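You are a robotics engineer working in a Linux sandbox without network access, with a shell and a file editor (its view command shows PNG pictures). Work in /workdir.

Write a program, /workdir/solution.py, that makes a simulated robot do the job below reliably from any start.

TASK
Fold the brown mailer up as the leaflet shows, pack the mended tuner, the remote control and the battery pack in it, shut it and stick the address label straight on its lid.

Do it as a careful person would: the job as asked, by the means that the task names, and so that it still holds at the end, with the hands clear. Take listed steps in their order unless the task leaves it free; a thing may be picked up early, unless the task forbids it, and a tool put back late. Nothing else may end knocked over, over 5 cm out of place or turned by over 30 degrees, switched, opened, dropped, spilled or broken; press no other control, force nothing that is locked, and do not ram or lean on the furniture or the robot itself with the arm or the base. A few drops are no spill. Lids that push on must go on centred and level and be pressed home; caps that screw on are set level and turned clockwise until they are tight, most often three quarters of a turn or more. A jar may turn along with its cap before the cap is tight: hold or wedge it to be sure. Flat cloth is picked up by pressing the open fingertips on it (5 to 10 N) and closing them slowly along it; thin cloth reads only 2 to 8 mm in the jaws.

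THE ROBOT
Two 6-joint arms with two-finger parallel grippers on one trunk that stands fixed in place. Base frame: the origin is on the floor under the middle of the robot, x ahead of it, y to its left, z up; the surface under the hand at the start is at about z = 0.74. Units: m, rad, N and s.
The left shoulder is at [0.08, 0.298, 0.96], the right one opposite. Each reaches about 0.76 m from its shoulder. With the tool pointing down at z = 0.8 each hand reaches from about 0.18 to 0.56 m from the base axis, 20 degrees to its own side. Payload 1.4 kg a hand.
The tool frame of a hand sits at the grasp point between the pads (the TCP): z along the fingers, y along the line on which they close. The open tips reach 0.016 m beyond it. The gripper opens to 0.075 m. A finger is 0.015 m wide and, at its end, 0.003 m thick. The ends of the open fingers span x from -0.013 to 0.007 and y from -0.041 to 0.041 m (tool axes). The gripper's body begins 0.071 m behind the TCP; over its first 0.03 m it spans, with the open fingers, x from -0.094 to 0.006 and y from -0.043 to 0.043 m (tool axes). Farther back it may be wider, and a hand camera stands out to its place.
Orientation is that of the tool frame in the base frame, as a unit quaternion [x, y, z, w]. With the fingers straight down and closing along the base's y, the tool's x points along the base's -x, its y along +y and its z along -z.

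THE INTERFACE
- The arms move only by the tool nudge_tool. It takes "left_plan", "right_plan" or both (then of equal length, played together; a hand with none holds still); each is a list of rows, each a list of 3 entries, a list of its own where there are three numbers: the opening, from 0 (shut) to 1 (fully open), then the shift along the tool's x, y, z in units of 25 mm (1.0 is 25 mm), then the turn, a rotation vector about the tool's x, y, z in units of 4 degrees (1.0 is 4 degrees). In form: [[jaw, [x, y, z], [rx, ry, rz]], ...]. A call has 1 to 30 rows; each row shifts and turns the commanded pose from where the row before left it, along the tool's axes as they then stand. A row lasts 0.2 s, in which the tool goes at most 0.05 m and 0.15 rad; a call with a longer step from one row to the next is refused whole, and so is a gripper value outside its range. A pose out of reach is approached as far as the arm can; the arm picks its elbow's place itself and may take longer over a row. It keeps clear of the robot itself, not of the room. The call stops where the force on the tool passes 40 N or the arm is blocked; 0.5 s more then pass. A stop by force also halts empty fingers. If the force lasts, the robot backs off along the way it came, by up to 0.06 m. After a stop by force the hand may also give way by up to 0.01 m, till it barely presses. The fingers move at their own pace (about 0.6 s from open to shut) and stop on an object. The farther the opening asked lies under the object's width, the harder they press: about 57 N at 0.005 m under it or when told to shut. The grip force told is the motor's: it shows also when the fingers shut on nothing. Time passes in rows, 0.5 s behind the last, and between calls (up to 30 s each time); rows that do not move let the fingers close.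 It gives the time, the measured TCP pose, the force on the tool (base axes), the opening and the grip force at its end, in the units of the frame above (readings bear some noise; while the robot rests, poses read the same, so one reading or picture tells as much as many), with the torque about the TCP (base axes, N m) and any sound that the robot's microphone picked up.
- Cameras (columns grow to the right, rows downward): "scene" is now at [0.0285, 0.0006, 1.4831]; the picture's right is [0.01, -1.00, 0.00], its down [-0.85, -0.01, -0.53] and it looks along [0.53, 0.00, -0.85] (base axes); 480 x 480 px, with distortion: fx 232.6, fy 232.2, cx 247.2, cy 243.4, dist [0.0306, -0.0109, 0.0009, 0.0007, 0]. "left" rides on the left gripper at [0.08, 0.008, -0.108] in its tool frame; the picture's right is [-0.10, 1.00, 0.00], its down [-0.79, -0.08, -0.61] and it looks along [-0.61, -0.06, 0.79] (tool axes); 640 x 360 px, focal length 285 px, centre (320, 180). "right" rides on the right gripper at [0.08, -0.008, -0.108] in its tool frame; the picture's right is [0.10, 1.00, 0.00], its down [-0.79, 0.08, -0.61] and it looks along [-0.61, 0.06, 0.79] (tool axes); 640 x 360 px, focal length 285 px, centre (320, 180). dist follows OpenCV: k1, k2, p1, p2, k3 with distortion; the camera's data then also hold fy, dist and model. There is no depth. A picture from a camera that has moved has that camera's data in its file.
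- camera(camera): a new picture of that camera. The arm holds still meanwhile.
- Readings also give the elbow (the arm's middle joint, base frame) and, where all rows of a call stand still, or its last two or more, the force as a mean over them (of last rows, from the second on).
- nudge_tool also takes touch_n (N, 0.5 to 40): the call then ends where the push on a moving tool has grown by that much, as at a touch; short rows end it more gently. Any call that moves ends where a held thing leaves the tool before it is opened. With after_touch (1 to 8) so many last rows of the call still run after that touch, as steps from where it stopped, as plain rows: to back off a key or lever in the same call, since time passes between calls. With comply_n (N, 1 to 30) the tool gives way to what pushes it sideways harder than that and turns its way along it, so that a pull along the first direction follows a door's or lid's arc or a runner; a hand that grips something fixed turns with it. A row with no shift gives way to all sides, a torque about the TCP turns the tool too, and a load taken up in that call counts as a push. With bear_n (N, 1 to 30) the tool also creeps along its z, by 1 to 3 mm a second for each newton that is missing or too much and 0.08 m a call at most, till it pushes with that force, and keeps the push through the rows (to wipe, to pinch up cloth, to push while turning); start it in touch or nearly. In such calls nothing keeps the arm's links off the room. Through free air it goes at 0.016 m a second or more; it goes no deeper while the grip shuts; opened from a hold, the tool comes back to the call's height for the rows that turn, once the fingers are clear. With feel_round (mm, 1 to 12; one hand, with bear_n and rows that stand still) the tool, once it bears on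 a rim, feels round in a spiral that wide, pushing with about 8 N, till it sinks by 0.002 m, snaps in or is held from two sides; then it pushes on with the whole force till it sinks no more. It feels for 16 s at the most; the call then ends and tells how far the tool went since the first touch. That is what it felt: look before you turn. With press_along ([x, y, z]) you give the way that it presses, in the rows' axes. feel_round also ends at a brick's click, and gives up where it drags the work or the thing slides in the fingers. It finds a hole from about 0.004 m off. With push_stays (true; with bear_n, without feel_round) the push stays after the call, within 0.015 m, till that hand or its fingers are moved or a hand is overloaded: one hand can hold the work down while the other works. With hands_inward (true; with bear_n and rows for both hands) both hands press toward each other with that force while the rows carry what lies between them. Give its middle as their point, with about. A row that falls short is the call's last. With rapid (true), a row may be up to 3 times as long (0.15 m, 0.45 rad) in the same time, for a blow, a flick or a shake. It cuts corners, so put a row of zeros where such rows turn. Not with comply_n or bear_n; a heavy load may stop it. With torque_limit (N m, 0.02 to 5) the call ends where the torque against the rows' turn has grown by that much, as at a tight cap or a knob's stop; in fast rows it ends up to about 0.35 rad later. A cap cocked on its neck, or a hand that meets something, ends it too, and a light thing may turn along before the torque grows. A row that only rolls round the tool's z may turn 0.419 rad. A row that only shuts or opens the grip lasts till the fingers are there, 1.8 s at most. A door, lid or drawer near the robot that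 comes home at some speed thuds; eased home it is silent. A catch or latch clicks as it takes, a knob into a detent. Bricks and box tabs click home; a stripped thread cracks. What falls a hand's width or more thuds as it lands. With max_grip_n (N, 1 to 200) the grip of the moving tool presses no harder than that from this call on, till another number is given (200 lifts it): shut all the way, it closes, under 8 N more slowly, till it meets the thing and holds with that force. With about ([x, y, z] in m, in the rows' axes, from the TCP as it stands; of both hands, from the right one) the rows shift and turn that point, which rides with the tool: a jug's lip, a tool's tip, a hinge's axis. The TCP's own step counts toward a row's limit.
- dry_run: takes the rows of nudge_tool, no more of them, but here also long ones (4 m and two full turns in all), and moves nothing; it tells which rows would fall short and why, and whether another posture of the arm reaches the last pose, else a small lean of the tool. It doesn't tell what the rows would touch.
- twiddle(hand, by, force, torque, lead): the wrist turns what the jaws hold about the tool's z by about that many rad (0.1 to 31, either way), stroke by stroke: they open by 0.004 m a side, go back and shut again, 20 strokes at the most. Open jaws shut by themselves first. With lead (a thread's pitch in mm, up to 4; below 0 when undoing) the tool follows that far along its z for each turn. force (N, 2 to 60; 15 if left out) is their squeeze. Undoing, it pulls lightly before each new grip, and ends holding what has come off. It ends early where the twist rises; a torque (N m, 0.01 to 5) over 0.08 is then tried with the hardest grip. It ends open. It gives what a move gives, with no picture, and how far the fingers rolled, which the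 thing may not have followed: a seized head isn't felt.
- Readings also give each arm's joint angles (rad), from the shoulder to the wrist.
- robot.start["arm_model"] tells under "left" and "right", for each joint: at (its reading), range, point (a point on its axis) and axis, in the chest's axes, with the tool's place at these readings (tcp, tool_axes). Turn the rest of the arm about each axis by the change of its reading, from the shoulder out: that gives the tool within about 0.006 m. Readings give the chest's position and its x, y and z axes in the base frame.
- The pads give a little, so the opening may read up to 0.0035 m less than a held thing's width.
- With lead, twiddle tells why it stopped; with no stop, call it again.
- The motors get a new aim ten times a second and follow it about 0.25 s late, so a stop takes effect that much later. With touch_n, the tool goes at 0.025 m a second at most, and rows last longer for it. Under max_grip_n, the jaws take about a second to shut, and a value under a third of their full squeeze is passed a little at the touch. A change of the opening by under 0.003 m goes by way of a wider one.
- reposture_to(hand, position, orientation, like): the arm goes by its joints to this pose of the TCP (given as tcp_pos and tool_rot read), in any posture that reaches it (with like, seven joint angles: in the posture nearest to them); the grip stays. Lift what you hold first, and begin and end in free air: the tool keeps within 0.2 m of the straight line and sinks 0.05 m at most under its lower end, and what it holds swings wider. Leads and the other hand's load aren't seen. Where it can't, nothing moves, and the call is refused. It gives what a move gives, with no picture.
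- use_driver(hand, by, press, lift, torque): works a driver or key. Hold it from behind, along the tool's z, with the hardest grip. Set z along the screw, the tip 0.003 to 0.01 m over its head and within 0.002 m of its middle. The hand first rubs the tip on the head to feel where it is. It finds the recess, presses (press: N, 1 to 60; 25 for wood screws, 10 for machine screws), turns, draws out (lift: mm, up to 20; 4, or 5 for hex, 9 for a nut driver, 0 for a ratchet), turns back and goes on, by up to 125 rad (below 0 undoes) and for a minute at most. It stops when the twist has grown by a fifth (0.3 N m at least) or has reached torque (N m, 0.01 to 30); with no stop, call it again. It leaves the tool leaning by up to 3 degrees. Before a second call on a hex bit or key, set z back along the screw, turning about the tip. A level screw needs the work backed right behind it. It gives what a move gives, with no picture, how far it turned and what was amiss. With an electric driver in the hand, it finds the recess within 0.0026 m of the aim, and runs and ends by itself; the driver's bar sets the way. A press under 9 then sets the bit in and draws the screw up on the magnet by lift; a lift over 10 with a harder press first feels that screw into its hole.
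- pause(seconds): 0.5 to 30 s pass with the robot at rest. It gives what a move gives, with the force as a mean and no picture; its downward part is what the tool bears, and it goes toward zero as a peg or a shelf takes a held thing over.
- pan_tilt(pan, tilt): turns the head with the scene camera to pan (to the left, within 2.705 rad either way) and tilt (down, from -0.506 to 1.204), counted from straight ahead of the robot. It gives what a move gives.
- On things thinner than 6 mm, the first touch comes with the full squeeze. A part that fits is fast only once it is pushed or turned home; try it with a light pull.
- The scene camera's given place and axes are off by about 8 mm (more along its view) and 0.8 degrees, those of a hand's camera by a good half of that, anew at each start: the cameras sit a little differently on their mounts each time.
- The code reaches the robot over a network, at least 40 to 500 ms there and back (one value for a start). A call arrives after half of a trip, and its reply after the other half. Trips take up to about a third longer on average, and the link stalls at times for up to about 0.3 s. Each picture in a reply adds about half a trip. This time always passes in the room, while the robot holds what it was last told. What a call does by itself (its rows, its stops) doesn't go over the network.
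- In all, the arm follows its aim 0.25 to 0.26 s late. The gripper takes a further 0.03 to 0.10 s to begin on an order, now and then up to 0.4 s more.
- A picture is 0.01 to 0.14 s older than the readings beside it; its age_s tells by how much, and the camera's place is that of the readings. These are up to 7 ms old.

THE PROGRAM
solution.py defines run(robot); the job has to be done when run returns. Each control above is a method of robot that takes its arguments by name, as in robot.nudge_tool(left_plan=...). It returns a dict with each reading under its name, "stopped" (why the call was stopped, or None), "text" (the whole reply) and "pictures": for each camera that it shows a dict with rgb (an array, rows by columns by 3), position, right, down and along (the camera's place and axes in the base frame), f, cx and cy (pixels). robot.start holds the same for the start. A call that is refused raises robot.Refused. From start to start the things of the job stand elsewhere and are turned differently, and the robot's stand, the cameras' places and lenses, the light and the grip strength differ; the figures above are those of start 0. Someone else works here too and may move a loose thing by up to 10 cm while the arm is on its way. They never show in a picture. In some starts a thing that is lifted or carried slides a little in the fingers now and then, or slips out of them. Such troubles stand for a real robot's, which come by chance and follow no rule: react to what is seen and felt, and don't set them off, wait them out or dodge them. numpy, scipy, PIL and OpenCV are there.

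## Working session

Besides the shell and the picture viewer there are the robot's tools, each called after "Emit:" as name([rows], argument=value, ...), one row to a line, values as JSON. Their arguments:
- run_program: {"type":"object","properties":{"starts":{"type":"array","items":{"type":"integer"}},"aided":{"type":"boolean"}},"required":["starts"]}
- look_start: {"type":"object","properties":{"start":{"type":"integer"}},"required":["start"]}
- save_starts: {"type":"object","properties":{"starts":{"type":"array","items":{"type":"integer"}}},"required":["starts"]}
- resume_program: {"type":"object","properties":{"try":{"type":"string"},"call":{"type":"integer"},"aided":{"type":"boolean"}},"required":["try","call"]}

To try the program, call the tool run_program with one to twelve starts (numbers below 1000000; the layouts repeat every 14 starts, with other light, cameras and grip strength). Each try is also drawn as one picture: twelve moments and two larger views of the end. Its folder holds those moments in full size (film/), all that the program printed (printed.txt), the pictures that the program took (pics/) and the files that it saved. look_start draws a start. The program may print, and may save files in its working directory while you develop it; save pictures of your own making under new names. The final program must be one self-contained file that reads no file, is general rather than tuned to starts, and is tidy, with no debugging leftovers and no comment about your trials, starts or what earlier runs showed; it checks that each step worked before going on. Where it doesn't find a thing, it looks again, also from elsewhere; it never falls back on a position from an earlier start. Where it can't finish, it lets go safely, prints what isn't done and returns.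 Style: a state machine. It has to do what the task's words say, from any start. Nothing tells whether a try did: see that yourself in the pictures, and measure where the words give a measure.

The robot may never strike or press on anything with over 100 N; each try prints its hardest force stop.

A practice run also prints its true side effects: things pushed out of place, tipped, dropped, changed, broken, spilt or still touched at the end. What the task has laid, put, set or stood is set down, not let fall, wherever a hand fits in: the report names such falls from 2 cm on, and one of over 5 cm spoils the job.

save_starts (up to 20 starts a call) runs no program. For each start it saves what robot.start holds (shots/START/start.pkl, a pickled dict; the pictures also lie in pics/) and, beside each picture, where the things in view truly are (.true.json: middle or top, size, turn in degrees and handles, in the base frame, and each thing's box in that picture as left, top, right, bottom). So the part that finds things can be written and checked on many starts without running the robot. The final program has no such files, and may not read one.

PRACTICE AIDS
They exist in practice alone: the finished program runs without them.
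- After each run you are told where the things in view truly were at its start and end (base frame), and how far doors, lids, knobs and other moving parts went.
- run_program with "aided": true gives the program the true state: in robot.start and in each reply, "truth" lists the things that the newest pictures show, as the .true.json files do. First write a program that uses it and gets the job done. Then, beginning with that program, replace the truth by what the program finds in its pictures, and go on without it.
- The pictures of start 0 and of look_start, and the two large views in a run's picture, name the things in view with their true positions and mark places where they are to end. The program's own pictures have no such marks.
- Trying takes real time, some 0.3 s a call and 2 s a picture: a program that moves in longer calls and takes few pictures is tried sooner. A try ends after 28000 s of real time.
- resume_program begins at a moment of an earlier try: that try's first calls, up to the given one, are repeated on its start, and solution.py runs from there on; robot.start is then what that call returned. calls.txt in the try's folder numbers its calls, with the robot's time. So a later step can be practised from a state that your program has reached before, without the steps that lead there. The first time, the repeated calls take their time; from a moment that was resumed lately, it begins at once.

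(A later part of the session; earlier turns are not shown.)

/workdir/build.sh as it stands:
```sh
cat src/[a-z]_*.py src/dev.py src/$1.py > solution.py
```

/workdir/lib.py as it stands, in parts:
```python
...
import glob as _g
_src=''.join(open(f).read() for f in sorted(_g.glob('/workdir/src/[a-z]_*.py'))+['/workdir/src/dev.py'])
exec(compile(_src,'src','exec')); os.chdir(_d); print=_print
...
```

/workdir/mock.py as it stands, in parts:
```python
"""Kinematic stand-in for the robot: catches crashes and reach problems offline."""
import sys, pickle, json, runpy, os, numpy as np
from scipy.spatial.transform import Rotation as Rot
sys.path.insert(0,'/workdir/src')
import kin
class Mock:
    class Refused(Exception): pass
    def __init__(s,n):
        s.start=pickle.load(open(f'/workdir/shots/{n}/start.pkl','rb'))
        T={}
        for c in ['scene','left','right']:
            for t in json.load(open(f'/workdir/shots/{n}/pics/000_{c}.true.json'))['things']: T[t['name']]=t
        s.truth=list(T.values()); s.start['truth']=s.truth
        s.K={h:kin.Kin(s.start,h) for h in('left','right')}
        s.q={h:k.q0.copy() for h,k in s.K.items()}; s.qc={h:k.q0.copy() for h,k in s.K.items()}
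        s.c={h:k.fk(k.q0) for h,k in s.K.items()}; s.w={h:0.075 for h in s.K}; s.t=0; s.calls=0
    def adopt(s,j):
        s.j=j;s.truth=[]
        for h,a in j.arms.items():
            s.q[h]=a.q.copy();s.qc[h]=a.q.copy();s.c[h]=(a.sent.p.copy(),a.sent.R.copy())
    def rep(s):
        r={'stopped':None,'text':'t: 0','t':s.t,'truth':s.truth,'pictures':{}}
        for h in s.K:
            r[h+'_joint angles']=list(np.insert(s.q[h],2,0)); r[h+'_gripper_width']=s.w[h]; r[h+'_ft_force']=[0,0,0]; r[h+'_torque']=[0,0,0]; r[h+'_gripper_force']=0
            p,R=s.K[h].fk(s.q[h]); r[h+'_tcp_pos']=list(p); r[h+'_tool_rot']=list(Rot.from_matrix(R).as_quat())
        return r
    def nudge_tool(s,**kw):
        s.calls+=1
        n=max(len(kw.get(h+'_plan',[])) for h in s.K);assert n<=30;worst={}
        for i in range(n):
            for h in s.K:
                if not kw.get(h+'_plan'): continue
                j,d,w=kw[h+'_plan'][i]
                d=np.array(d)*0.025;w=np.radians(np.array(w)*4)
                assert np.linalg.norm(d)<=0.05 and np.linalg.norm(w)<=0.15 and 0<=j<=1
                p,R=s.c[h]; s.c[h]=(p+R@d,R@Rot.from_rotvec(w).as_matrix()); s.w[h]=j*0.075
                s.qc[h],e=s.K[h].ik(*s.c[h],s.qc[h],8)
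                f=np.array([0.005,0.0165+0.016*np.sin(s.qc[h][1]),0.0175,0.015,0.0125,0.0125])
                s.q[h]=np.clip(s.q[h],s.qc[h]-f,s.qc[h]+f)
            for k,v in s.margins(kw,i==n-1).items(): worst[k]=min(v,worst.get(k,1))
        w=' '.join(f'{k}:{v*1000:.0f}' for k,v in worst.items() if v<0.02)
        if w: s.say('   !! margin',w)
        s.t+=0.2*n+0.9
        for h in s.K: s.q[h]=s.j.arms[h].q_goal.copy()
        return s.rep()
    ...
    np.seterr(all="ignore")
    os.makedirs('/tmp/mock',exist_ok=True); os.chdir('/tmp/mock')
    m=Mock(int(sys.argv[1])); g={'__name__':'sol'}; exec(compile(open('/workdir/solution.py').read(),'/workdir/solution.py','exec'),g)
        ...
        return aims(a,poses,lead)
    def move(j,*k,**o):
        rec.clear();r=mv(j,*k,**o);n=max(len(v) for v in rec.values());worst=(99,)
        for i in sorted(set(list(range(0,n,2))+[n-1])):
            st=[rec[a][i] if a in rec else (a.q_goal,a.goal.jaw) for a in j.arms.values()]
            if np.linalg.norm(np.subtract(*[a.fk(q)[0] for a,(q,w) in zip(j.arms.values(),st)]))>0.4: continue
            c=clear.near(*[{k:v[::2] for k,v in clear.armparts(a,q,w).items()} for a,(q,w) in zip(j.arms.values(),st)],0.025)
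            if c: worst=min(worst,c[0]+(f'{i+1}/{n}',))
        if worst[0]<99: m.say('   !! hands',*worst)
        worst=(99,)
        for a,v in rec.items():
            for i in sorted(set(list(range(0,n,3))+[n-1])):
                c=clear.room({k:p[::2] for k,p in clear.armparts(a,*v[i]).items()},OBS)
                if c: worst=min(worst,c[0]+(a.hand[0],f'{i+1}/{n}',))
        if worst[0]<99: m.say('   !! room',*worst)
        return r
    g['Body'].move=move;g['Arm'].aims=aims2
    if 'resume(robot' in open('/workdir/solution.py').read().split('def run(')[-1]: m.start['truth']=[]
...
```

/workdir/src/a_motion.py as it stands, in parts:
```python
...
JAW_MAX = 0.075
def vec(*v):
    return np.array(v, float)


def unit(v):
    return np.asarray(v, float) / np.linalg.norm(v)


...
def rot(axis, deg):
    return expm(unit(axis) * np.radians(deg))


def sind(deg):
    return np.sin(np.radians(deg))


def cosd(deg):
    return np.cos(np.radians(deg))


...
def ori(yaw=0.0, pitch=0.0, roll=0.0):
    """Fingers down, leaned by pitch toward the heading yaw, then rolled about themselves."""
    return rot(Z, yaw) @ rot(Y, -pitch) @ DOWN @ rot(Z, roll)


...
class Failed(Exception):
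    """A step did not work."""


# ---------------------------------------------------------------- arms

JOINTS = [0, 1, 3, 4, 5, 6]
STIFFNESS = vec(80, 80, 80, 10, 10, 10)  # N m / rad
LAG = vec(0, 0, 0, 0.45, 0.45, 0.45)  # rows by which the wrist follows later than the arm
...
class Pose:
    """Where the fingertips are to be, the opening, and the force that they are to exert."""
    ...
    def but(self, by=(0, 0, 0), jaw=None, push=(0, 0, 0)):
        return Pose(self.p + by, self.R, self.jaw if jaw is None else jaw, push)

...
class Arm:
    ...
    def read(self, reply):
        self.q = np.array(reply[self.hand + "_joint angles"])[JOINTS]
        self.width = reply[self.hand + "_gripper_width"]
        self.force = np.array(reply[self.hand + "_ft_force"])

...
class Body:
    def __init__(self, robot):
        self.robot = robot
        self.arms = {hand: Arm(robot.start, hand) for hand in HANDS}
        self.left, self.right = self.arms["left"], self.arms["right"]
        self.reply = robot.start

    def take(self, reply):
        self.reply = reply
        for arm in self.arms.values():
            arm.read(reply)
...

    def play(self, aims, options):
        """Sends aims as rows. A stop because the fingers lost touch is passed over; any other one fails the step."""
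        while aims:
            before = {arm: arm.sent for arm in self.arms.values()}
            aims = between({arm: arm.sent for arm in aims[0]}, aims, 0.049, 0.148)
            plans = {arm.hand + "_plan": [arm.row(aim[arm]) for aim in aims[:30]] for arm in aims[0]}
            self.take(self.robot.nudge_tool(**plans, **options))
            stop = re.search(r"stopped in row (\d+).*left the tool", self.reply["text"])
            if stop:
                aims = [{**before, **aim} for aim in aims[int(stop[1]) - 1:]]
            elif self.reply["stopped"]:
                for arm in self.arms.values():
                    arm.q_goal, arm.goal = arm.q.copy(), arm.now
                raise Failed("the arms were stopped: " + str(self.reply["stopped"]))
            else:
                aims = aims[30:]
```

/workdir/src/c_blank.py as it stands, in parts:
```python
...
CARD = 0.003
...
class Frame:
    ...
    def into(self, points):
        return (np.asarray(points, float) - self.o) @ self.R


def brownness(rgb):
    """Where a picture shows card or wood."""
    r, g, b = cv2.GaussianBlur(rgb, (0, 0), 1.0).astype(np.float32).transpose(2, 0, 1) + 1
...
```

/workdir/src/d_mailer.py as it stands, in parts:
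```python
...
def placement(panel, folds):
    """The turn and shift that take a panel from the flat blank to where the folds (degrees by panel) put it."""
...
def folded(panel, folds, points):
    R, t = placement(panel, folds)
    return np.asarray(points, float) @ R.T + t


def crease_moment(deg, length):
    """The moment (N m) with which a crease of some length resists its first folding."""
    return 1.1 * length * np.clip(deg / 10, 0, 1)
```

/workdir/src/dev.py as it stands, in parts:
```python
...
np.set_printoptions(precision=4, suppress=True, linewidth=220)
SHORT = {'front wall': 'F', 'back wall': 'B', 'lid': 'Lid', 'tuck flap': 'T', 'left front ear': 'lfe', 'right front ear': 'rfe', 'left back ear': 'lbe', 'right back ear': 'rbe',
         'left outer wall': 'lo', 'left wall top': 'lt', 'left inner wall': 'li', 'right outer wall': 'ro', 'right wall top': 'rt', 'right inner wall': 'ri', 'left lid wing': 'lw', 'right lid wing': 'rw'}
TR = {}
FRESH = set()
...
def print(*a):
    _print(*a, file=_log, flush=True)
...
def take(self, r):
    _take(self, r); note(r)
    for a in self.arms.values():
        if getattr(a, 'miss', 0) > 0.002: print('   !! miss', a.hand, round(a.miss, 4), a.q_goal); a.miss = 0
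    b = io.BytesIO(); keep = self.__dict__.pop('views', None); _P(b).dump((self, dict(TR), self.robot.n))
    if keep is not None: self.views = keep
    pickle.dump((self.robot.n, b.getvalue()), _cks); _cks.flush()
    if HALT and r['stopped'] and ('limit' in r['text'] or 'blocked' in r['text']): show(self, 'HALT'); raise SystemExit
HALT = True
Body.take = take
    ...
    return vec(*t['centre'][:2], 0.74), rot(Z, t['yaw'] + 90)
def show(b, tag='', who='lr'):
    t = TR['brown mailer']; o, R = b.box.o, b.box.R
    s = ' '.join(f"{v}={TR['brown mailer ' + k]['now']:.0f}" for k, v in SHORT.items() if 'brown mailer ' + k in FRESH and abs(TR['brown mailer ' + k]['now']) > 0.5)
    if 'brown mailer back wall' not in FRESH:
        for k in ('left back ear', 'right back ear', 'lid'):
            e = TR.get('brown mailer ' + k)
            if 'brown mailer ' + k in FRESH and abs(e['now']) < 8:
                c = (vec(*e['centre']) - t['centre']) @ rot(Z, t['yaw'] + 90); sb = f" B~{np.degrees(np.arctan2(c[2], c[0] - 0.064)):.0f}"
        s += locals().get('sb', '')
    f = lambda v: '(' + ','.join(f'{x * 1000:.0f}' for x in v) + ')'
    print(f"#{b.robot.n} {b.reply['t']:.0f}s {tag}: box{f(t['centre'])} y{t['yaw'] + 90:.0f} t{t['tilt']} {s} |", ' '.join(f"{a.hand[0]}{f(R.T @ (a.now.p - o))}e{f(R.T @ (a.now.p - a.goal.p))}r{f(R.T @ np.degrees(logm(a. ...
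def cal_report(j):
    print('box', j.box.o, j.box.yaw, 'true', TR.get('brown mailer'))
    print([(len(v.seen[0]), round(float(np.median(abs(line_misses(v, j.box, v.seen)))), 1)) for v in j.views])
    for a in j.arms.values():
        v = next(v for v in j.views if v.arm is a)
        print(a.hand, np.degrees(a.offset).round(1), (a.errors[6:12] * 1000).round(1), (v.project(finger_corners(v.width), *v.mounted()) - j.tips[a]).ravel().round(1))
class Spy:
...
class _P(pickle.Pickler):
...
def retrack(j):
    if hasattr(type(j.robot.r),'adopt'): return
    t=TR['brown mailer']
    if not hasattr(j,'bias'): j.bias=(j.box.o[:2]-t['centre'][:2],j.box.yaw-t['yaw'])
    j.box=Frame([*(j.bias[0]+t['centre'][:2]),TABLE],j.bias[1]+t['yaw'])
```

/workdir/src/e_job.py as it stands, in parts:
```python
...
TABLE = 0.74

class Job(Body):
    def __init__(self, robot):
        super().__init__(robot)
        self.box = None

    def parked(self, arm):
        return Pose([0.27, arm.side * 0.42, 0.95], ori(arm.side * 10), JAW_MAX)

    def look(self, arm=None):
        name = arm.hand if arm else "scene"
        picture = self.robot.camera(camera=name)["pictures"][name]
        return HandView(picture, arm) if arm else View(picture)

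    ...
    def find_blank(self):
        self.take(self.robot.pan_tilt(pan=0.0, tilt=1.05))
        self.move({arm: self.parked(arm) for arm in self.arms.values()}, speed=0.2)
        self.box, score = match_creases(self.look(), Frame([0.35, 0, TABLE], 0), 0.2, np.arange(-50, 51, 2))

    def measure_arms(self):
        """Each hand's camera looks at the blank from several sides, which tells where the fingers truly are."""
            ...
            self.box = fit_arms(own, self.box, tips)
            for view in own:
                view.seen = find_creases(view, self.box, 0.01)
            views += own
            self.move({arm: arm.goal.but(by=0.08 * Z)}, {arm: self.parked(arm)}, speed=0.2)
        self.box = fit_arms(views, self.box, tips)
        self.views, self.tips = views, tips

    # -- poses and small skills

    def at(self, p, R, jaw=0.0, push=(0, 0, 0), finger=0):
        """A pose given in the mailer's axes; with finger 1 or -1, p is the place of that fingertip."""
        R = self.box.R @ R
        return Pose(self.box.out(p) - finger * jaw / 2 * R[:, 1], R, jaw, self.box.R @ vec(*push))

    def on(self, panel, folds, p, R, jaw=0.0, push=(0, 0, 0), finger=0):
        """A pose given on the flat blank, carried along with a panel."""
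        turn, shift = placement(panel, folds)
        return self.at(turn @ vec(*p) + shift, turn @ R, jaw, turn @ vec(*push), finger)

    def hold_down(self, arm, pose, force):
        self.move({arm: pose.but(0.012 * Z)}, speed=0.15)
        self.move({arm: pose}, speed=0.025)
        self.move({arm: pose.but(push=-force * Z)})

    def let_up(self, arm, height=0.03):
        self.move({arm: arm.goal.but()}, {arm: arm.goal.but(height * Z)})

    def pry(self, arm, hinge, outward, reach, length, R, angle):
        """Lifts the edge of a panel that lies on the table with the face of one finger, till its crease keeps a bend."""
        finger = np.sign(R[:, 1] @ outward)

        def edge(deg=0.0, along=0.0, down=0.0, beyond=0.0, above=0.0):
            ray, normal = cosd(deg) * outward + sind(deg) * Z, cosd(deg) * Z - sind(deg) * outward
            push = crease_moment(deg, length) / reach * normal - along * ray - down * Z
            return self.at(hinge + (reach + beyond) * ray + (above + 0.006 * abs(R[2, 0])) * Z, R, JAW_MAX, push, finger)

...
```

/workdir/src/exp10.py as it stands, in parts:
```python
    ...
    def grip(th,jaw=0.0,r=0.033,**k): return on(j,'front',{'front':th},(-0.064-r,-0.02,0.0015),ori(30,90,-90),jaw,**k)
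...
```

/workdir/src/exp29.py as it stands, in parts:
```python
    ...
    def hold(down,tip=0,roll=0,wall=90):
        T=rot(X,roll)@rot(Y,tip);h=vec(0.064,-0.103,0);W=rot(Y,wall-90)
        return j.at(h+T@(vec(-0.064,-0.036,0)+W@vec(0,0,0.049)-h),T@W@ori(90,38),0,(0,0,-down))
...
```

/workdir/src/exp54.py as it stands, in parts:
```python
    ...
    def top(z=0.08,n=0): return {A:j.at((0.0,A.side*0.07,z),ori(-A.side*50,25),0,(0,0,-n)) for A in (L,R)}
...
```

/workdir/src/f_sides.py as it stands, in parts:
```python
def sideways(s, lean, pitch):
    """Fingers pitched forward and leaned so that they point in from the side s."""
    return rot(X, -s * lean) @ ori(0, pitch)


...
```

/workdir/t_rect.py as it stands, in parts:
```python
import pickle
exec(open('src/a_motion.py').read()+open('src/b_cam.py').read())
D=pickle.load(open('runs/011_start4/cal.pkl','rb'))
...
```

View /workdir/v/a.png

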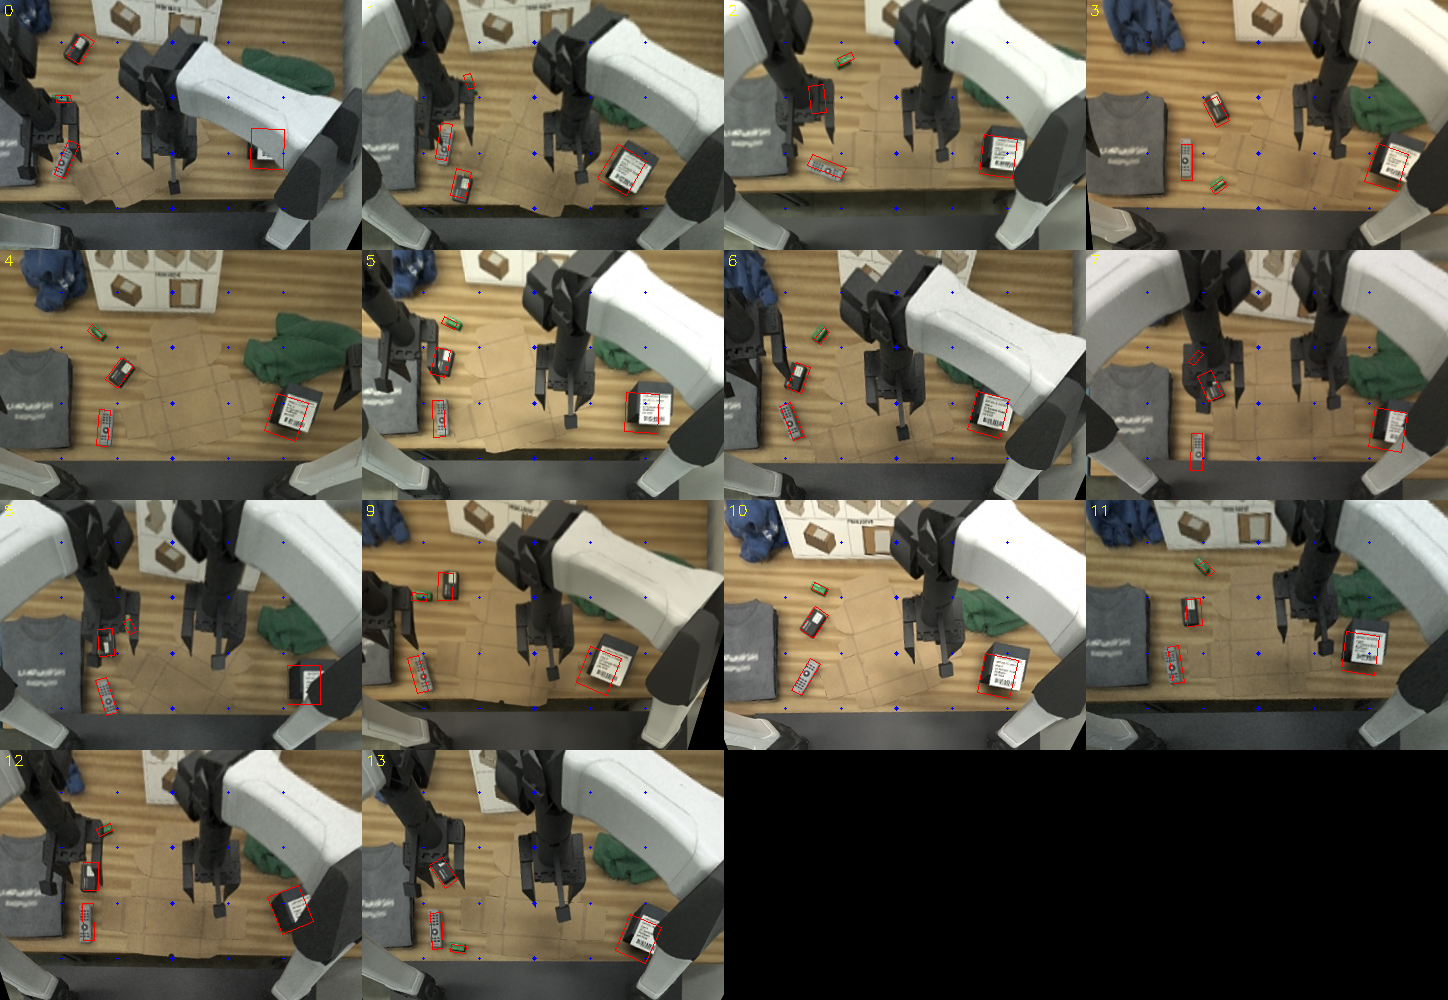

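```bash
cd /workdir; mkdir -p old; mv src/exp*.py old/; mv src/e_job.py src/f_sides.py src/g_lid.py old/
python3 - <<'E'
s=open('src/a_motion.py').read()
s=s.replace('''        self.reply = robot.start

    def take(self, reply):
        self.reply = reply
''','''        self.both = (self.left, self.right)
        self.reply = robot.start
        self.clicks = 0

    def other(self, arm):
        return self.right if arm is self.left else self.left

    def take(self, reply):
        self.reply = reply
        self.clicks += sum(line.count("click") for line in reply["text"].splitlines() if line.startswith("heard"))
''')
s=s.replace('''    def play(self, aims, options):''','''    def grip(self, arms, jaw, force=200, rest=3):
        """Sets the opening of some hands, which otherwise go on as they are."""
        self.move({arm: arm.goal.but(jaw=jaw, push=arm.goal.push) for arm in arms}, rest=rest, max_grip_n=force)

    def play(self, aims, options):''')
s=s.replace('''    """A step did not work."""
''','''    """A step did not work."""


def require(condition, otherwise):
    if not condition:
        raise Failed(otherwise)
''')
open('src/a_motion.py','w').write(s)
s=open('old/e_job.py').read()
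s=s[:s.index("    def pry(")].replace("the job\n","working at the mailer\n").replace("class Job(Body)","class Bench(Body)").replace("        self.box = None\n","        self.box, self.folds = None, {}\n")
s=s.replace("    # -- poses and small skills",'''    def park(self):
        self.move({arm: self.parked(arm) for arm in self.both}, speed=0.2)

    def locate(self, *loose):
        pass

    # -- poses and small skills''')
s+='''    def lies_at(self, goal, distance=0.012, angle=4):
        return np.linalg.norm(goal.o - self.box.o) < distance and abs(goal.yaw - self.box.yaw) < angle

    def drag(self, goal, u, v, z):
        """Both hands press on the mailer, one each side of its middle, and slide it to a frame."""
        def spot(arm, share):
            return self.box.toward(goal, share).out([u, arm.side * v, z])

        def hands(share, up=0.0, down=0.0, pull=0.0):
            return {arm: Pose(spot(arm, share) + up * Z, ori(-arm.side * 60, 24), 0.0,
                              pull * unit(spot(arm, share + 0.01) - spot(arm, share)) - down * Z) for arm in self.both}

        for _ in range(3):
            if self.lies_at(goal):
                return
            self.move(hands(0, 0.06), speed=0.2)
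            self.locate()
            self.move(hands(0, 0.012))
            self.move(hands(0), hands(0, down=3), speed=0.025)
            self.move(*[hands(share, down=3, pull=2) for share in np.linspace(0, 1, 6)], hands(1), speed=0.06)
            self.move(hands(1, 0.07))
            self.box = goal
            self.locate()
        require(self.lies_at(goal, 0.02, 7), "the mailer could not be slid into place")
'''
open('src/e_bench.py','w').write(s)
s=open('src/c_blank.py').read()
s=s.replace('''        return (np.asarray(points, float) - self.o) @ self.R
''','''        return (np.asarray(points, float) - self.o) @ self.R

    def toward(self, other, share):
        return Frame(self.o + share * (other.o - self.o), self.yaw + share * (other.yaw - self.yaw))
''')
open('src/c_blank.py','w').write(s)
E
cat > src/g_walls.py <<'E'


# ---------------------------------------------------------------- the back and front walls

ONE_CARD = (0.0014, 0.0045)  # what the jaws read on one layer of card


def holds(arm, widths):
    return widths[0] < arm.width < widths[1]


class Walls(Bench):
    def pry(self, arm, hinge, outward, reach, length, R, forces):
        """Lifts the edge of a panel that lies on the table with the face of one finger, till its crease keeps a bend."""
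        finger = np.sign(R[:, 1] @ outward)

        def edge(deg=0.0, along=0.0, down=0.0, beyond=0.0, above=0.0):
            ray, normal = cosd(deg) * outward + sind(deg) * Z, cosd(deg) * Z - sind(deg) * outward
            push = crease_moment(deg, length) / reach * normal - along * ray - down * Z
            return self.at(hinge + (reach + beyond) * ray + (above + 0.006 * abs(R[2, 0])) * Z, R, JAW_MAX, push, finger)

        for force in forces:
            self.move({arm: edge(beyond=0.008, above=0.03)}, speed=0.2)
            self.locate()
            self.move({arm: edge(beyond=0.006, above=0.008)})
            self.move({arm: edge(beyond=0.006)}, speed=0.02)
            self.move(*[{arm: edge(0, along, down)} for along, down in ((1, 0), (1, 7), (2, 0), (2, 7), (force - 1, 5), (force, 2))], speed=0.04)
            self.move({arm: edge(15, force)}, {arm: edge(32, force)})
            slipped = (arm.goal.p - arm.now.p) @ self.box.R @ outward > 0.012
            self.move({arm: edge(16, 3.0)}, {arm: edge(16, beyond=0.012).but()})
            if not slipped:
                return
        raise Failed("a panel's edge could not be lifted from the table")

    def by_wing(self, arm, back, lid, wing, slant, jaw=0.0, push=(0, 0, 0), out=0.0, u=0.192):
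        """A pinch on the hand's own wing of the lid, the fingers slanting toward the wall."""
        s, out = arm.side, out - 0.014
        pose = self.on(("wing", s), {"back": back, "lid": lid, ("wing", s): wing},
                       (u + out * sind(slant), s * (0.135 + out * cosd(slant)), CARD / 2), ori(-s * (90 + slant), 90, -s * 90), jaw)
        return pose.but(push=self.box.R @ vec(*push))

    def square_blank(self):
        self.drag(self.flat_place, 0.05, 0.11, 0.004)
        return "bend_wing"

    def bend_wing(self):
        """The left wing gets a bend, so that a finger fits under it."""
        def on_lid():
            return self.at((0.19, -0.025, 0.004), ori(45, 35))

        self.move({self.right: on_lid().but(0.05 * Z), self.left: self.at((0.2, 0.14, 0.06), ori(0, 18), JAW_MAX)}, speed=0.2)
        self.locate()
        self.hold_down(self.right, on_lid(), 16)
        self.pry(self.left, vec(0.208, 0.092, 0), Y, 0.065, 0.114, rot(X, -10) @ ori(0, 18), (7, 8.5, 6, 7, 10, 8) * 2)
        self.let_up(self.right)
        self.folds["wing", 1] = 11
        return "raise_back_wall"

    def raise_back_wall(self):
        """The left hand takes the bent wing and swings lid and wall up while the right one holds the floor."""
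        left, right = self.both
        scoop = rot(X, 35) @ ori(-65, 90, -90)

        def under(u, v, z):
            return self.at((u, v, z), scoop, 0.04, finger=-np.sign(scoop[2, 1]))

        def on_floor():
            return self.at((-0.015, 0.04, 0.004), ori(55, 32))

        self.move({right: on_floor().but(0.03 * Z), left: under(0.18, 0.18, 0.05)}, speed=0.2)
        self.locate(("wing", 1))
        self.hold_down(right, on_floor(), 14)
        self.move({left: under(0.185, 0.172, 0.007)}, speed=0.07)
        self.move({left: under(0.195, 0.122, 0.009)}, speed=0.05)
        self.move({left: self.by_wing(left, 0, 0, 35, -25, 0.01)}, {left: self.by_wing(left, 0, 0, 35, -25)}, speed=0.03, rest=6, max_grip_n=12)
        require(holds(left, ONE_CARD), "the wing is not between the fingers")
        self.move(*[{left: self.by_wing(left, back, min(10, back / 3), wing, slant, push=1.8 * vec(-sind(back), 0, cosd(back)))}
                    for back, wing, slant in ((15, 32, -22), (30, 28, -15), (50, 22, -5), (70, 10, 14), (86, 0, 30))], speed=0.06)
        self.move({left: self.by_wing(left, 84, 3, 0, 30, push=(-1.5, 0, -4))}, max_grip_n=60, rest=3)
        require(holds(left, ONE_CARD), "the wing slipped from the fingers")
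        self.folds.update({"back": 82, "lid": 4, ("wing", 1): 5})
        self.let_up(right)
        return "set_back_wall"

    def set_back_wall(self):
        """Held by both wings the mailer is moved out to where it is folded; the wall is bent far over, to stay up."""
        right = self.right

        def wings(back, lid, push=(0, 0, 0)):
            return {arm: self.by_wing(arm, back, lid, 0, 30, push=push) for arm in self.both}

        def open_at(out):
            return {right: self.by_wing(right, self.folds["back"], self.folds["lid"], 0, 30, 0.06, out=out)}

        self.move({right: self.at((-0.03, -0.1, 0.1), ori(55, 35, 30), 0.06)}, open_at(0.06), speed=0.15)
        self.locate("back")
        self.move(open_at(0.05), open_at(0), speed=0.08)
        self.grip([right], 0.0, 60, rest=5)
        require(all(holds(arm, ONE_CARD) for arm in self.both), "a wing is not between the fingers")
        self.move(wings(80, 0))
        self.box = self.fold_place
        self.move(wings(80, 0), speed=0.06)
        self.folds["back"] = 73
        self.locate("back")
        self.move(wings(85, 3, (-1.5, 0, -5)), wings(100, 8, (-2, 0, -5)), wings(115, 10, (-1.5, 0, -3.5)), wings(131, 12, (-1, 0, -2.5)), speed=0.06, rest=5)
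        self.move(wings(110, 6, (-1, 0, -2)), wings(90, 0, (0, 0, -1)), speed=0.06)
        self.move({arm: arm.goal.but(jaw=0.07) for arm in self.both}, rest=4, max_grip_n=200)
        self.move({arm: self.at((0.05, arm.side * 0.185, 0.13), rot(Z, arm.side * 12) @ self.box.R.T @ arm.goal.R, 0.07) for arm in self.both})
        self.folds.update({"back": 77, "lid": 1, ("wing", 1): 1})
        self.locate("back")
        require(self.folds["back"] > 62, "the back wall does not stay up")
        return "raise_front_wall"

    def raise_front_wall(self):
        """The right hand holds the floor; the left one lifts the front wall's edge, sweeps the wall up and keeps hold of it."""
        left, right = self.both

        def on_floor():
            return self.at((0.015, -0.04, 0.004), ori(90, 40), 0.06)

        def sweep(deg, pitch, along, tilt, jaw, below, beyond=0.0):
            R = rot(Y, -tilt) @ ori(-90, pitch)
            ray, normal = vec(-cosd(deg), 0, sind(deg)), vec(sind(deg), 0, cosd(deg))
            return {left: self.at(vec(-0.064, 0.04, -below) + (0.073 + beyond) * ray, R, jaw,
                                  crease_moment(deg, 0.2) / 0.073 * normal - along * ray, np.sign(-R[0, 1]))}

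        upright = rot(Y, -12) @ ori(-90, 0)
        self.move({right: self.at((-0.01, -0.17, 0.11), ori(80, 45, 45), 0.06), left: self.at((-0.06, 0.17, 0.1), ori(-80, 35, -45), JAW_MAX)},
                  {right: on_floor().but(0.03 * Z), left: self.at((-0.11, 0.04, 0.04), upright, JAW_MAX)}, speed=0.2)
        self.locate()
        self.hold_down(right, on_floor(), 19)
        self.pry(left, vec(-0.064, 0.04, 0), -X, 0.073, 0.2, upright, (8, 9.5, 7, 8, 11, 9) * 2)
        self.locate()
        self.move(sweep(0, 0, 0, 35, 0.04, -0.012, 0.009))
        self.move(sweep(0, 0, 0, 35, 0.04, -0.001, 0.007), speed=0.02)
        self.move(sweep(0, 0, 3, 35, 0.04, -0.002, -0.003), sweep(10, 0, 5, 35, 0.04, 0.008, -0.005), sweep(25, 5, 5, 35, 0.04, 0.01, -0.006), speed=0.04)
        self.move(sweep(42, 10, 4, 30, 0.04, 0.011, -0.004), sweep(55, 15, 3, 22, 0.04, 0.013, -0.003),
                  sweep(70, 28, 2, 12, 0.03, 0.018), sweep(85, 38, 1, 3, 0.025, 0.026), speed=0.06)
        self.move({left: self.by_front_wall((2, 0, 0))}, rest=4, max_grip_n=60)
        require(holds(left, ONE_CARD), "the front wall is not between the fingers")
        self.move({left: self.by_front_wall((0, 0, -8))})
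        self.let_up(right, 0.07)
        self.folds["front"] = 89
        return "hold_right_ears"

    def by_front_wall(self, push):
        return self.at((-0.064, 0.04, 0.047), ori(-90, 38), 0.0, push)
E
cat > src/h_sides.py <<'E'


# ---------------------------------------------------------------- the ears and the side walls

THREE_CARDS = (0.007, 0.0115)


def sideways(s, lean, pitch):
    """Fingers pitched forward and leaned so that they point in from the side s."""
    return rot(X, -s * lean) @ ori(0, pitch)


def rolled(s, outer, over):
    """The folds of a side whose top and inner wall together have come over by an angle."""
    return {("outer", s): outer, ("top", s): min(over, 95), ("inner", s): max(over - 95, 0)}


class Sides(Walls):
    def beside(self, arm, u, v, z, lean, pitch, jaw=0.0, push=(0, 0, 0)):
        return {arm: self.at((u, arm.side * v, z), sideways(arm.side, lean, pitch), jaw, push)}

    def astride(self, arm, jaw=0.0, down=0.0, lean=0.0, up=0.0, u=0.014):
        """The fingers deep on both sides of the hand's own side of the mailer, the palm on its top."""
        s = arm.side
        R = rot(X, -s * 1.15 * lean) @ ori(0, 38)
        return {arm: self.at(vec(u, s * 0.103, 0) + rot(X, -s * lean) @ vec(0, -s * 0.003, 0.012) - up * R[:, 2], R, jaw, -down * Z)}

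    def by_wall(self, arm, jaw=0.0, down=0.0, lean=0.0, up=0.0):
        """A pinch on the middle of the hand's own finished side wall."""
        s = arm.side
        return {arm: self.at(vec(0.01, s * 0.104, up) + rot(X, -s * lean) @ vec(0, -s * 0.0045, 0.028), rot(X, -s * 1.1 * lean) @ ori(0, 38), jaw, -down * Z)}

    def on_ear(self, arm, wall, deg, load=1.0, radius=0.044):
        s = arm.side
        turn, shift = placement((wall + " ear", s), {wall: self.folds[wall], (wall + " ear", s): deg})
        if wall == "front":
            u, R = -0.104, ori(-s * np.interp(deg, (90, 165), (80, 100)), np.interp(deg, (40, 110), (30, 48)))
        else:
            u, R = 0.09, sideways(s, np.interp(deg, (0, 90, 115, 150), (60, 68, 68, 50)), np.interp(deg, (30, 110, 150), (0, 30, 50)))
        return {arm: self.at(turn @ vec(u, s * (0.1005 + radius), -0.005) + shift, R, 0.0, load * crease_moment(deg, 0.067) / radius * turn[:, 2])}

    def fold_ears(self, arm):
        """Each ear on the hand's side that is not yet square to its wall is folded flat against it, and springs back to square."""
        s = arm.side
        for wall in ("front", "back") * 2:
            ear = (wall + " ear", s)
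            now = self.folds.get(ear, 0)
            if now > 80:
                continue
            self.move(self.beside(arm, 0.0, 0.18, 0.07, 50, 15), self.on_ear(arm, wall, now - 15, 0, 0.085), self.on_ear(arm, wall, now - 30, 0, 0.075), speed=0.15)
            self.locate("back")
            self.move(self.on_ear(arm, wall, now - 30, 0))
            self.move(*[self.on_ear(arm, wall, deg) for deg in (0, 30, 60, 90, 115, 135, 150, 165, 175) if deg > now - 5], speed=0.06)
            self.move(*[self.on_ear(arm, wall, deg, load) for deg, load in ((150, 0.6), (120, 0.3), (90, 0), (55, 0))])
            self.folds[ear] = 88
            self.locate(ear)
        self.move(self.beside(arm, 0.0, 0.18, 0.08, 45, 15))
        require(min(self.folds["front ear", s], self.folds["back ear", s]) > 68, "an ear does not stay folded")

    def hold_right_ears(self):
        """The right hand folds its ears in and takes both between its fingers, which holds the two walls up."""
        left, right = self.both
        self.move({right: self.at((-0.01, -0.17, 0.08), ori(70, 38))})
        self.fold_ears(right)
        self.move(self.beside(right, -0.01, 0.13, 0.1, 10, 35, 0.05), self.beside(right, -0.01, 0.103, 0.1, 0, 38, 0.05))
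        self.locate("back")
        self.move(self.beside(right, 0.02, 0.103, 0.03, 0, 38, 0.05), speed=0.08)
        self.move(self.astride(right, 0.03, up=0.008, u=0.02), self.astride(right, 0.007, up=0.008, u=0.02), rest=3, speed=0.03)
        self.move(self.astride(right, 0.007, 8), speed=0.025)
        self.move({left: left.goal.but(jaw=0.04)}, rest=4, max_grip_n=200)
        self.move({left: left.goal.but(self.box.R @ vec(0, 0.03, 0.06))})
        return "square_back_wall"

    def square_back_wall(self):
        """The left hand pushes the lid upright from behind; then the right one clamps its ears."""
        left, right = self.both
        self.move(self.beside(left, -0.01, 0.19, 0.11, 55, 10), speed=0.15)
        self.locate("front", "back")
        require(self.folds["front"] > 78, "the front wall fell back")
        behind = 0.09 + 0.16 * cosd(self.folds["back"])
        self.move(self.beside(left, behind, 0.18, 0.11, 62, 5), self.beside(left, behind, 0.1, 0.11, 62, 5), speed=0.15)
        self.move(self.beside(left, 0.071, 0.1, 0.11, 62, 0, push=(-0.5, 0, 0)), speed=0.04)
        self.folds["back"] = 89
        for _ in range(3):
            self.locate("back")
            if self.folds["back"] > 87:
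                break
            self.move({left: left.goal.but(-0.12 * cosd(self.folds["back"]) * self.box.R[:, 0], push=left.goal.push)}, speed=0.04)
        self.grip([right], 0.0)
        require(holds(right, ONE_CARD), "the ears are not between the fingers")
        self.move({**self.astride(right, down=9), **self.beside(left, 0.09, 0.1, 0.11, 62, 0)}, self.beside(left, 0.09, 0.185, 0.11, 62, 5))
        return "roll_left_side"

    def raise_side(self, arm, hold):
        """The holding hand tips the mailer so that the other one gets under the side, and raises it."""
        s = arm.side

        def on_outer(deg, lean, radius, load=1.0):
            turn, shift = placement(("outer", s), {("outer", s): deg})
            return {arm: self.at(turn @ vec(-0.01, s * (0.103 + radius), -0.004) + shift, sideways(s, lean, 22), 0.0, load * 0.14 / radius * turn[:, 2])}

        self.move(self.beside(arm, 0.03, 0.268, 0.1, 28, 20))
        self.locate()
        self.move(hold(14), speed=0.05)
        self.move(self.beside(arm, 0.03, 0.268, 0.05, 28, 20), self.beside(arm, 0.02, 0.225, 0.048, 40, 22), speed=0.06)
        self.move({**hold(10), **self.beside(arm, 0.0, 0.185, 0.042, 58, 22)}, {**hold(0), **on_outer(42, 68, 0.065)}, speed=0.05)
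        self.folds["outer", s] = 38
        self.locate(("outer", s))
        require(self.folds["outer", s] > 20, "the finger did not get under the side")
        self.move(on_outer(58, 68, 0.06), on_outer(75, 70, 0.056), on_outer(88, 70, 0.056), speed=0.05)
        self.move(on_outer(55, 70, 0.06, 0), speed=0.06)
        self.folds["outer", s] = 54

    def roll_side(self, arm):
        """One finger leads the inner wall over and down; the other one backs the outer wall, and the two close on them."""
        s = arm.side

        def lead(outer, over, radius, lean, force):
            turn, shift = placement(("inner", s), rolled(s, outer, over))
            return {arm: self.at(turn @ vec(-0.012, s * (0.1833 + radius), -0.002) + shift, sideways(s, lean, 24), 0.06, force * turn[:, 2], -s)}

        def span(over, below, radius):
            inside = folded(("inner", s), rolled(s, 90, over), (-0.01, s * (0.1833 + radius), -CARD / 2))
            outside = folded(("outer", s), rolled(s, 90, over), (-0.01, s * (0.1766 - below), 0))
            gap = outside - inside
            lean = np.degrees(np.arctan2(-gap[2], s * gap[1]))
            return {arm: self.at((inside + outside) / 2, sideways(s, lean, 22), np.linalg.norm(gap), -2 * Z)}

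        self.move(lead(52, 0, 0.035, 72, 0), speed=0.06, rest=2)
        self.locate(("outer", s))
        self.move(lead(70, 0, 0.036, 72, 1), lead(90, 0, 0.036, 72, 2), lead(90, 35, 0.038, 68, 3), lead(90, 70, 0.042, 45, 3), speed=0.05)
        self.folds.update({("outer", s): 90, ("top", s): 60, ("inner", s): 12})
        self.locate(("top", s))
        self.move(span(95, 0.022, 0.045), span(120, 0.026, 0.048), speed=0.04, max_grip_n=40)
        self.move(span(150, 0.035, 0.048), span(180, 0.045, 0.045), speed=0.04)
        self.grip([arm], 0.0, 40)
        require(holds(arm, THREE_CARDS), "the inner wall did not come down against the ears")
        self.folds.update({("top", s): 90, ("inner", s): 90})

    def latch_side(self, arm, clicks):
        """The palm presses the rolled side down till its tabs click into the floor."""
        self.grip([arm], 0.011)
        self.locate()
        self.move(self.astride(arm, 0.011, up=0.02, u=0.024), speed=0.05)
        self.move(self.astride(arm, 0.011, u=0.024), self.astride(arm, 0.011, 8, u=0.024), speed=0.025)
        for squeeze, down in ((8, 12), (40, 16), (8, 20), (60, 20)):
            self.grip([arm], 0.0, squeeze)
            self.move(self.astride(arm, 0.0, down, u=0.024), speed=0.04)
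            self.grip([arm], 0.013)
            if self.clicks >= clicks + 2:
                return
        raise Failed("the side's tabs did not click home")

    def roll_left_side(self):
        left, right = self.both
        clicks = self.clicks
        self.fold_ears(left)
        self.raise_side(left, lambda lean: self.astride(right, down=9, lean=lean))
        self.roll_side(left)
        self.latch_side(left, clicks)
        return "change_sides"

    def shift_tray(self, arms, goal):
        """Hands that hold finished side walls slide the mailer to a frame."""
        start, keys = self.box, []
        for share in np.linspace(0, 1, 7):
            self.box = start.toward(goal, share)
            keys.append({arm: self.by_wall(arm, up=0.002)[arm] for arm in arms})
        self.move(*keys, speed=0.07)

    def change_sides(self):
        left, right = self.both
        self.move(self.by_wall(left, 0.03), speed=0.06)
        self.locate()
        self.move(self.by_wall(left, 0.03))
        self.grip([left], 0.0)
        require(holds(left, THREE_CARDS), "the side wall is not between the fingers")
        self.move({**self.by_wall(left, down=8), **self.astride(right, 0.035)}, rest=3)
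        self.move(self.beside(right, -0.01, 0.1, 0.1, 0, 38, 0.035), speed=0.1)
        self.shift_tray([left], self.second_place)
        self.move(self.by_wall(left, down=12))
        self.locate(("front ear", -1), ("back ear", -1))
        return "roll_right_side"

    def roll_right_side(self):
        left, right = self.both
        clicks = self.clicks
        self.fold_ears(right)
        self.raise_side(right, lambda lean: self.by_wall(left, down=4 if lean else 12, lean=lean))
        self.roll_side(right)
        self.latch_side(right, clicks)
        self.leave_walls()
        return "pack"

    def leave_walls(self):
        self.move({arm: self.by_wall(arm, 0.04)[arm] for arm in self.both}, rest=3, max_grip_n=200)
        self.move({arm: self.at((0.0, arm.side * 0.1, 0.105), ori(0, 38), 0.04) for arm in self.both}, speed=0.08)
        self.locate()
E
cat > src/z_machine.py <<'E'


class Job(Sides):
    def survey(self):
        self.find_blank()
        self.measure_arms()
        self.choose_places()
        return "square_blank"
E
python3 - <<'E'
s=open('/workdir/src/dev.py').read()
a=s.index("def show(");b=s.index("def cal_report")
s=s[:a]+'''def show(b, tag='', who='lr'):
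    t = TR['brown mailer']; o, R = b.box.o, b.box.R
    s = ' '.join(f"{v}={TR['brown mailer ' + k]['now']:.0f}" for k, v in SHORT.items() if 'brown mailer ' + k in FRESH and abs(TR['brown mailer ' + k]['now'] - SHOWN.get(k, 0)) > 1.2 and not SHOWN.update({k: TR['brown mailer ' + k]['now']}))
    f = lambda v: '(' + ','.join(f'{round(x * 1000)}' for x in v) + ')'
    print(f"#{b.robot.n} {tag}: {f(t['centre'][:2])}y{t['yaw'] + 90:.0f}{' t%d' % t['tilt'] if t['tilt'] else ''} {s} |", ' '.join(f"{a.hand[0]}e{f(R.T @ (a.now.p - a.goal.p))}F{f(R.T @ a.force / 1000)}" + (f'w{a.width * 1000:.1f}' if 0.0005 < a.width < 0.015 else '') for a in b.arms.values() if a.hand[0] in who))
SHOWN = {}
'''+s[b:]
s=s.replace("HALT = True","HALT = False")
s+='''
import sys
_move = Body.move
def move(self, *keys, **kw):
    fr = sys._getframe(1)
    while fr.f_code.co_name in ('move', 'grip'): fr = fr.f_back
    try: _move(self, *keys, **kw)
    finally:
        if self.box is not None and TR: show(self, f'{fr.f_code.co_name}+{fr.f_lineno - fr.f_code.co_firstlineno}', ''.join(a.hand[0] for a in self.both if any(a in k for k in keys)))
Body.move = move
def mocked(j): return hasattr(type(j.robot.r), 'adopt')
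def true_name(k):
    n, s = (k, 0) if isinstance(k, str) else k
    return 'brown mailer ' + {0: '', 1: 'left ', -1: 'right '}[s] + {'front': 'front wall', 'back': 'back wall', 'tuck': 'tuck flap', 'outer': 'outer wall', 'top': 'wall top', 'inner': 'inner wall', 'wing': 'lid wing'}.get(n, n)
_data = open('looks.pkl', 'wb')
def true_locate(j, *loose):
    seen, views = set(), []
    for a in (j.left, j.right, None):
        v = j.look(a); seen |= FRESH; v.rgb = cv2.imencode('.jpg', v.rgb, [cv2.IMWRITE_JPEG_QUALITY, 97])[1]; views.append(v)
    fr = sys._getframe(1); b = io.BytesIO(); keep = j.__dict__.pop('views', None)
    _P(b).dump((j, views, loose, {k: TR[k] for k in seen}))
    pickle.dump((j.robot.n, f'{fr.f_code.co_name}+{fr.f_lineno - fr.f_code.co_firstlineno}', b.getvalue()), _data); _data.flush()
    retrack(j)
    for k in loose:
        if mocked(j): continue
        if true_name(k) in seen: j.folds[k] = TR[true_name(k)]['now']
        else: print('   (no truth for', k, ')')
Bench.locate = true_locate
def true_places(j):
    j.look(); retrack(j); t = TR['address label']; F = Frame(t['centre'], t['yaw'] + 90)
    y = max(-0.05, F.out([(-0.028, 0.059, 0), (0.092, 0.059, 0)])[:, 1].max() + 0.285)
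    j.flat_place = Frame([np.clip(j.box.o[0], 0.33, 0.36), y, TABLE], 0); j.fold_place = Frame([0.465, y, TABLE], 0); j.second_place = Frame([0.45, min(y + 0.08, 0.17), TABLE], 0)
Job.choose_places = true_places
def machine(j, state, until=()):
    global holds
    if mocked(j):
        holds = lambda *a: True
        globals()['require'] = lambda *a: None
        Body.clicks = property(lambda s: s.robot.n, lambda s, v: None)
    while state not in until:
        print(f'## {state} call {j.robot.n} t {j.reply["t"]:.0f}')
        try: state = getattr(j, state)()
        except Failed as why:
            print('## FAILED', why); j.look(); j.look(j.left); j.look(j.right); return
    print(f'## {state} call {j.robot.n} t {j.reply["t"]:.0f}')
'''
open('/workdir/src/dev.py','w').write(s)
s=open('/workdir/mock.py').read()
s=s.replace("    def move(j,*k,**o):\n        rec.clear();r=mv(j,*k,**o)","    mv=g['_move']\n    def move(j,*k,**o):\n        rec.clear();r=mv(j,*k,**o)").replace("g['Body'].move=move;","g['_move']=move;")
s=s.replace("if v<0.02)","if v<(-0.012 if 'body' in k else 0.012 if k=='arms' else 0))").replace("st)],0.025)","st)],0.012)").replace("OBS)\n","OBS,0.008)\n").replace("[3:60]","[3:80]").replace("[:30],","[:36],")
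open('/workdir/mock.py','w').write(s)
E
cat > src/exp60.py <<'E'
def run(robot):
    machine(Job(Spy(robot)),'survey',('pack',))
E
sed -i "s/round(a.miss, 4), a.q_goal)/round(a.miss * 1000), np.degrees(a.q_goal).round().astype(int))/" src/dev.py
bash build.sh exp60; time (python3 mock.py 9 > /tmp/m9 & python3 - <<'E'
E
wait); cat /tmp/m9
```

```text
time 339 calls 129
#44 raise_back_wall+18 <- miss left 4 [ -14   29  104   59   32 -112]; miss left 4 [ -14   29  104   59   32 -112]
#45 raise_back_wall+20 <- miss left 3 [ -13   38   91   73   33 -112]
#54 set_back_wall+17 <- miss left 14 [ -9  62  46  82  32 -96]
#58 set_back_wall+20 <- miss left 11 [ -17   28  142  -23   20 -112]
#59 set_back_wall+21 <- miss left 6 [ -10   57   56   82   32 -109]
#79 pry+15 <- hands 8 f+ f+ 5/5
#80 pry+17 <- hands 10 f+ f+ 1/6
#103 fold_ears+8 <- miss right 4 [11 90 24 44 32 24]
#127 square_back_wall+7 <- miss left 36 [-11  79  24  82  26 -11]
#128 square_back_wall+8 <- miss left 29 [-9 79 24 82 30 -9]
#133 square_back_wall+17 <- miss left 17 [-19  79  24  82  30 -14]
#134 fold_ears+8 <- miss left 25 [ -8  19 128  31  60 -88]
#144 fold_ears+8 <- miss left 39 [-17  86  24  82  31 -23]
#148 fold_ears+10 <- miss left 32 [-14  87  24  82  31 -21]
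#149 fold_ears+11 <- miss left 20 [  0  47 131 -60  61  42]; room -2 knob table l 13/23
real	0m13.988s
user	0m13.424s
sys	0m0.628s
```

```bash
cd /workdir; sed -i 's/(30, 110, 150), (0, 30, 50))/(30, 110, 150), (15, 32, 50))/; s/, 62, 5)/, 62, 16)/g; s/, 62, 0)/, 62, 12)/g; s/0.071, 0.1, 0.11, 62, 0, push/0.08, 0.1, 0.11, 62, 10, push/; s/behind = 0.09 +/behind = 0.1 +/; s/beside(left, 0.09, /beside(left, 0.1, /g' src/h_sides.py; sed -i 's/Frame(\[0.465, y/Frame([0.45, y/; s/Frame(\[0.45, min(y/Frame([0.435, min(y/' src/dev.py; sed -i "s#/tmp/mock'#/tmp/mock'+sys.argv[1]#g" mock.py; bash build.sh exp60; python3 mock.py 9 > /tmp/m9 & python3 mock.py 7 > /tmp/m7; wait; cat /tmp/m9 /tmp/m7; grep '##' /tmp/mock9/log.txt | tail -3
```

```text
time 335 calls 129
#44 raise_back_wall+18 <- miss left 4 [ -14   29  104   59   32 -112]; miss left 4 [ -14   29  104   59   32 -112]
#45 raise_back_wall+20 <- miss left 3 [ -13   38   91   73   33 -112]
#54 set_back_wall+17 <- miss left 12 [-10  59  51  82  32 -98]
#58 set_back_wall+20 <- miss left 9 [ -17   26  146  -26   20 -112]
#59 set_back_wall+21 <- miss left 7 [ -11   55   60   82   32 -111]
#79 pry+15 <- hands 8 f+ f+ 5/5
#80 pry+17 <- hands 10 f+ f+ 1/6
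#127 square_back_wall+7 <- miss left 4 [-10  65  52  47  28   9]
#149 fold_ears+11 <- room -4 knob table l 10/19
#150 fold_ears+12 <- room 6 knob remote l 7/10
time 335 calls 129
#40 raise_back_wall+14 <- room -1 f+ mended l 4/5
#41 raise_back_wall+15 <- room 2 f+ mended l 1/7
#78 pry+14 <- arms:10
#79 pry+15 <- arms:12; hands 8 f+ f+ 5/5
#80 pry+17 <- arms:12; hands 10 f+ f+ 1/6
#149 fold_ears+11 <- room -11 knob table l 10/19
#150 fold_ears+12 <- room -7 knob table l 7/10
#196 change_sides+10 <- room 7 f+ mended l 4/6
#205 raise_side+10 <- room 6 f+ mended l 1/5
#207 raise_side+12 <- room 6 f+ mended l 1/10
#233 leave_walls+1 <- room 6 f+ mended l 1/8
## change_sides call 186 t 271
## roll_right_side call 199 t 286
## pack call 237 t 335
```

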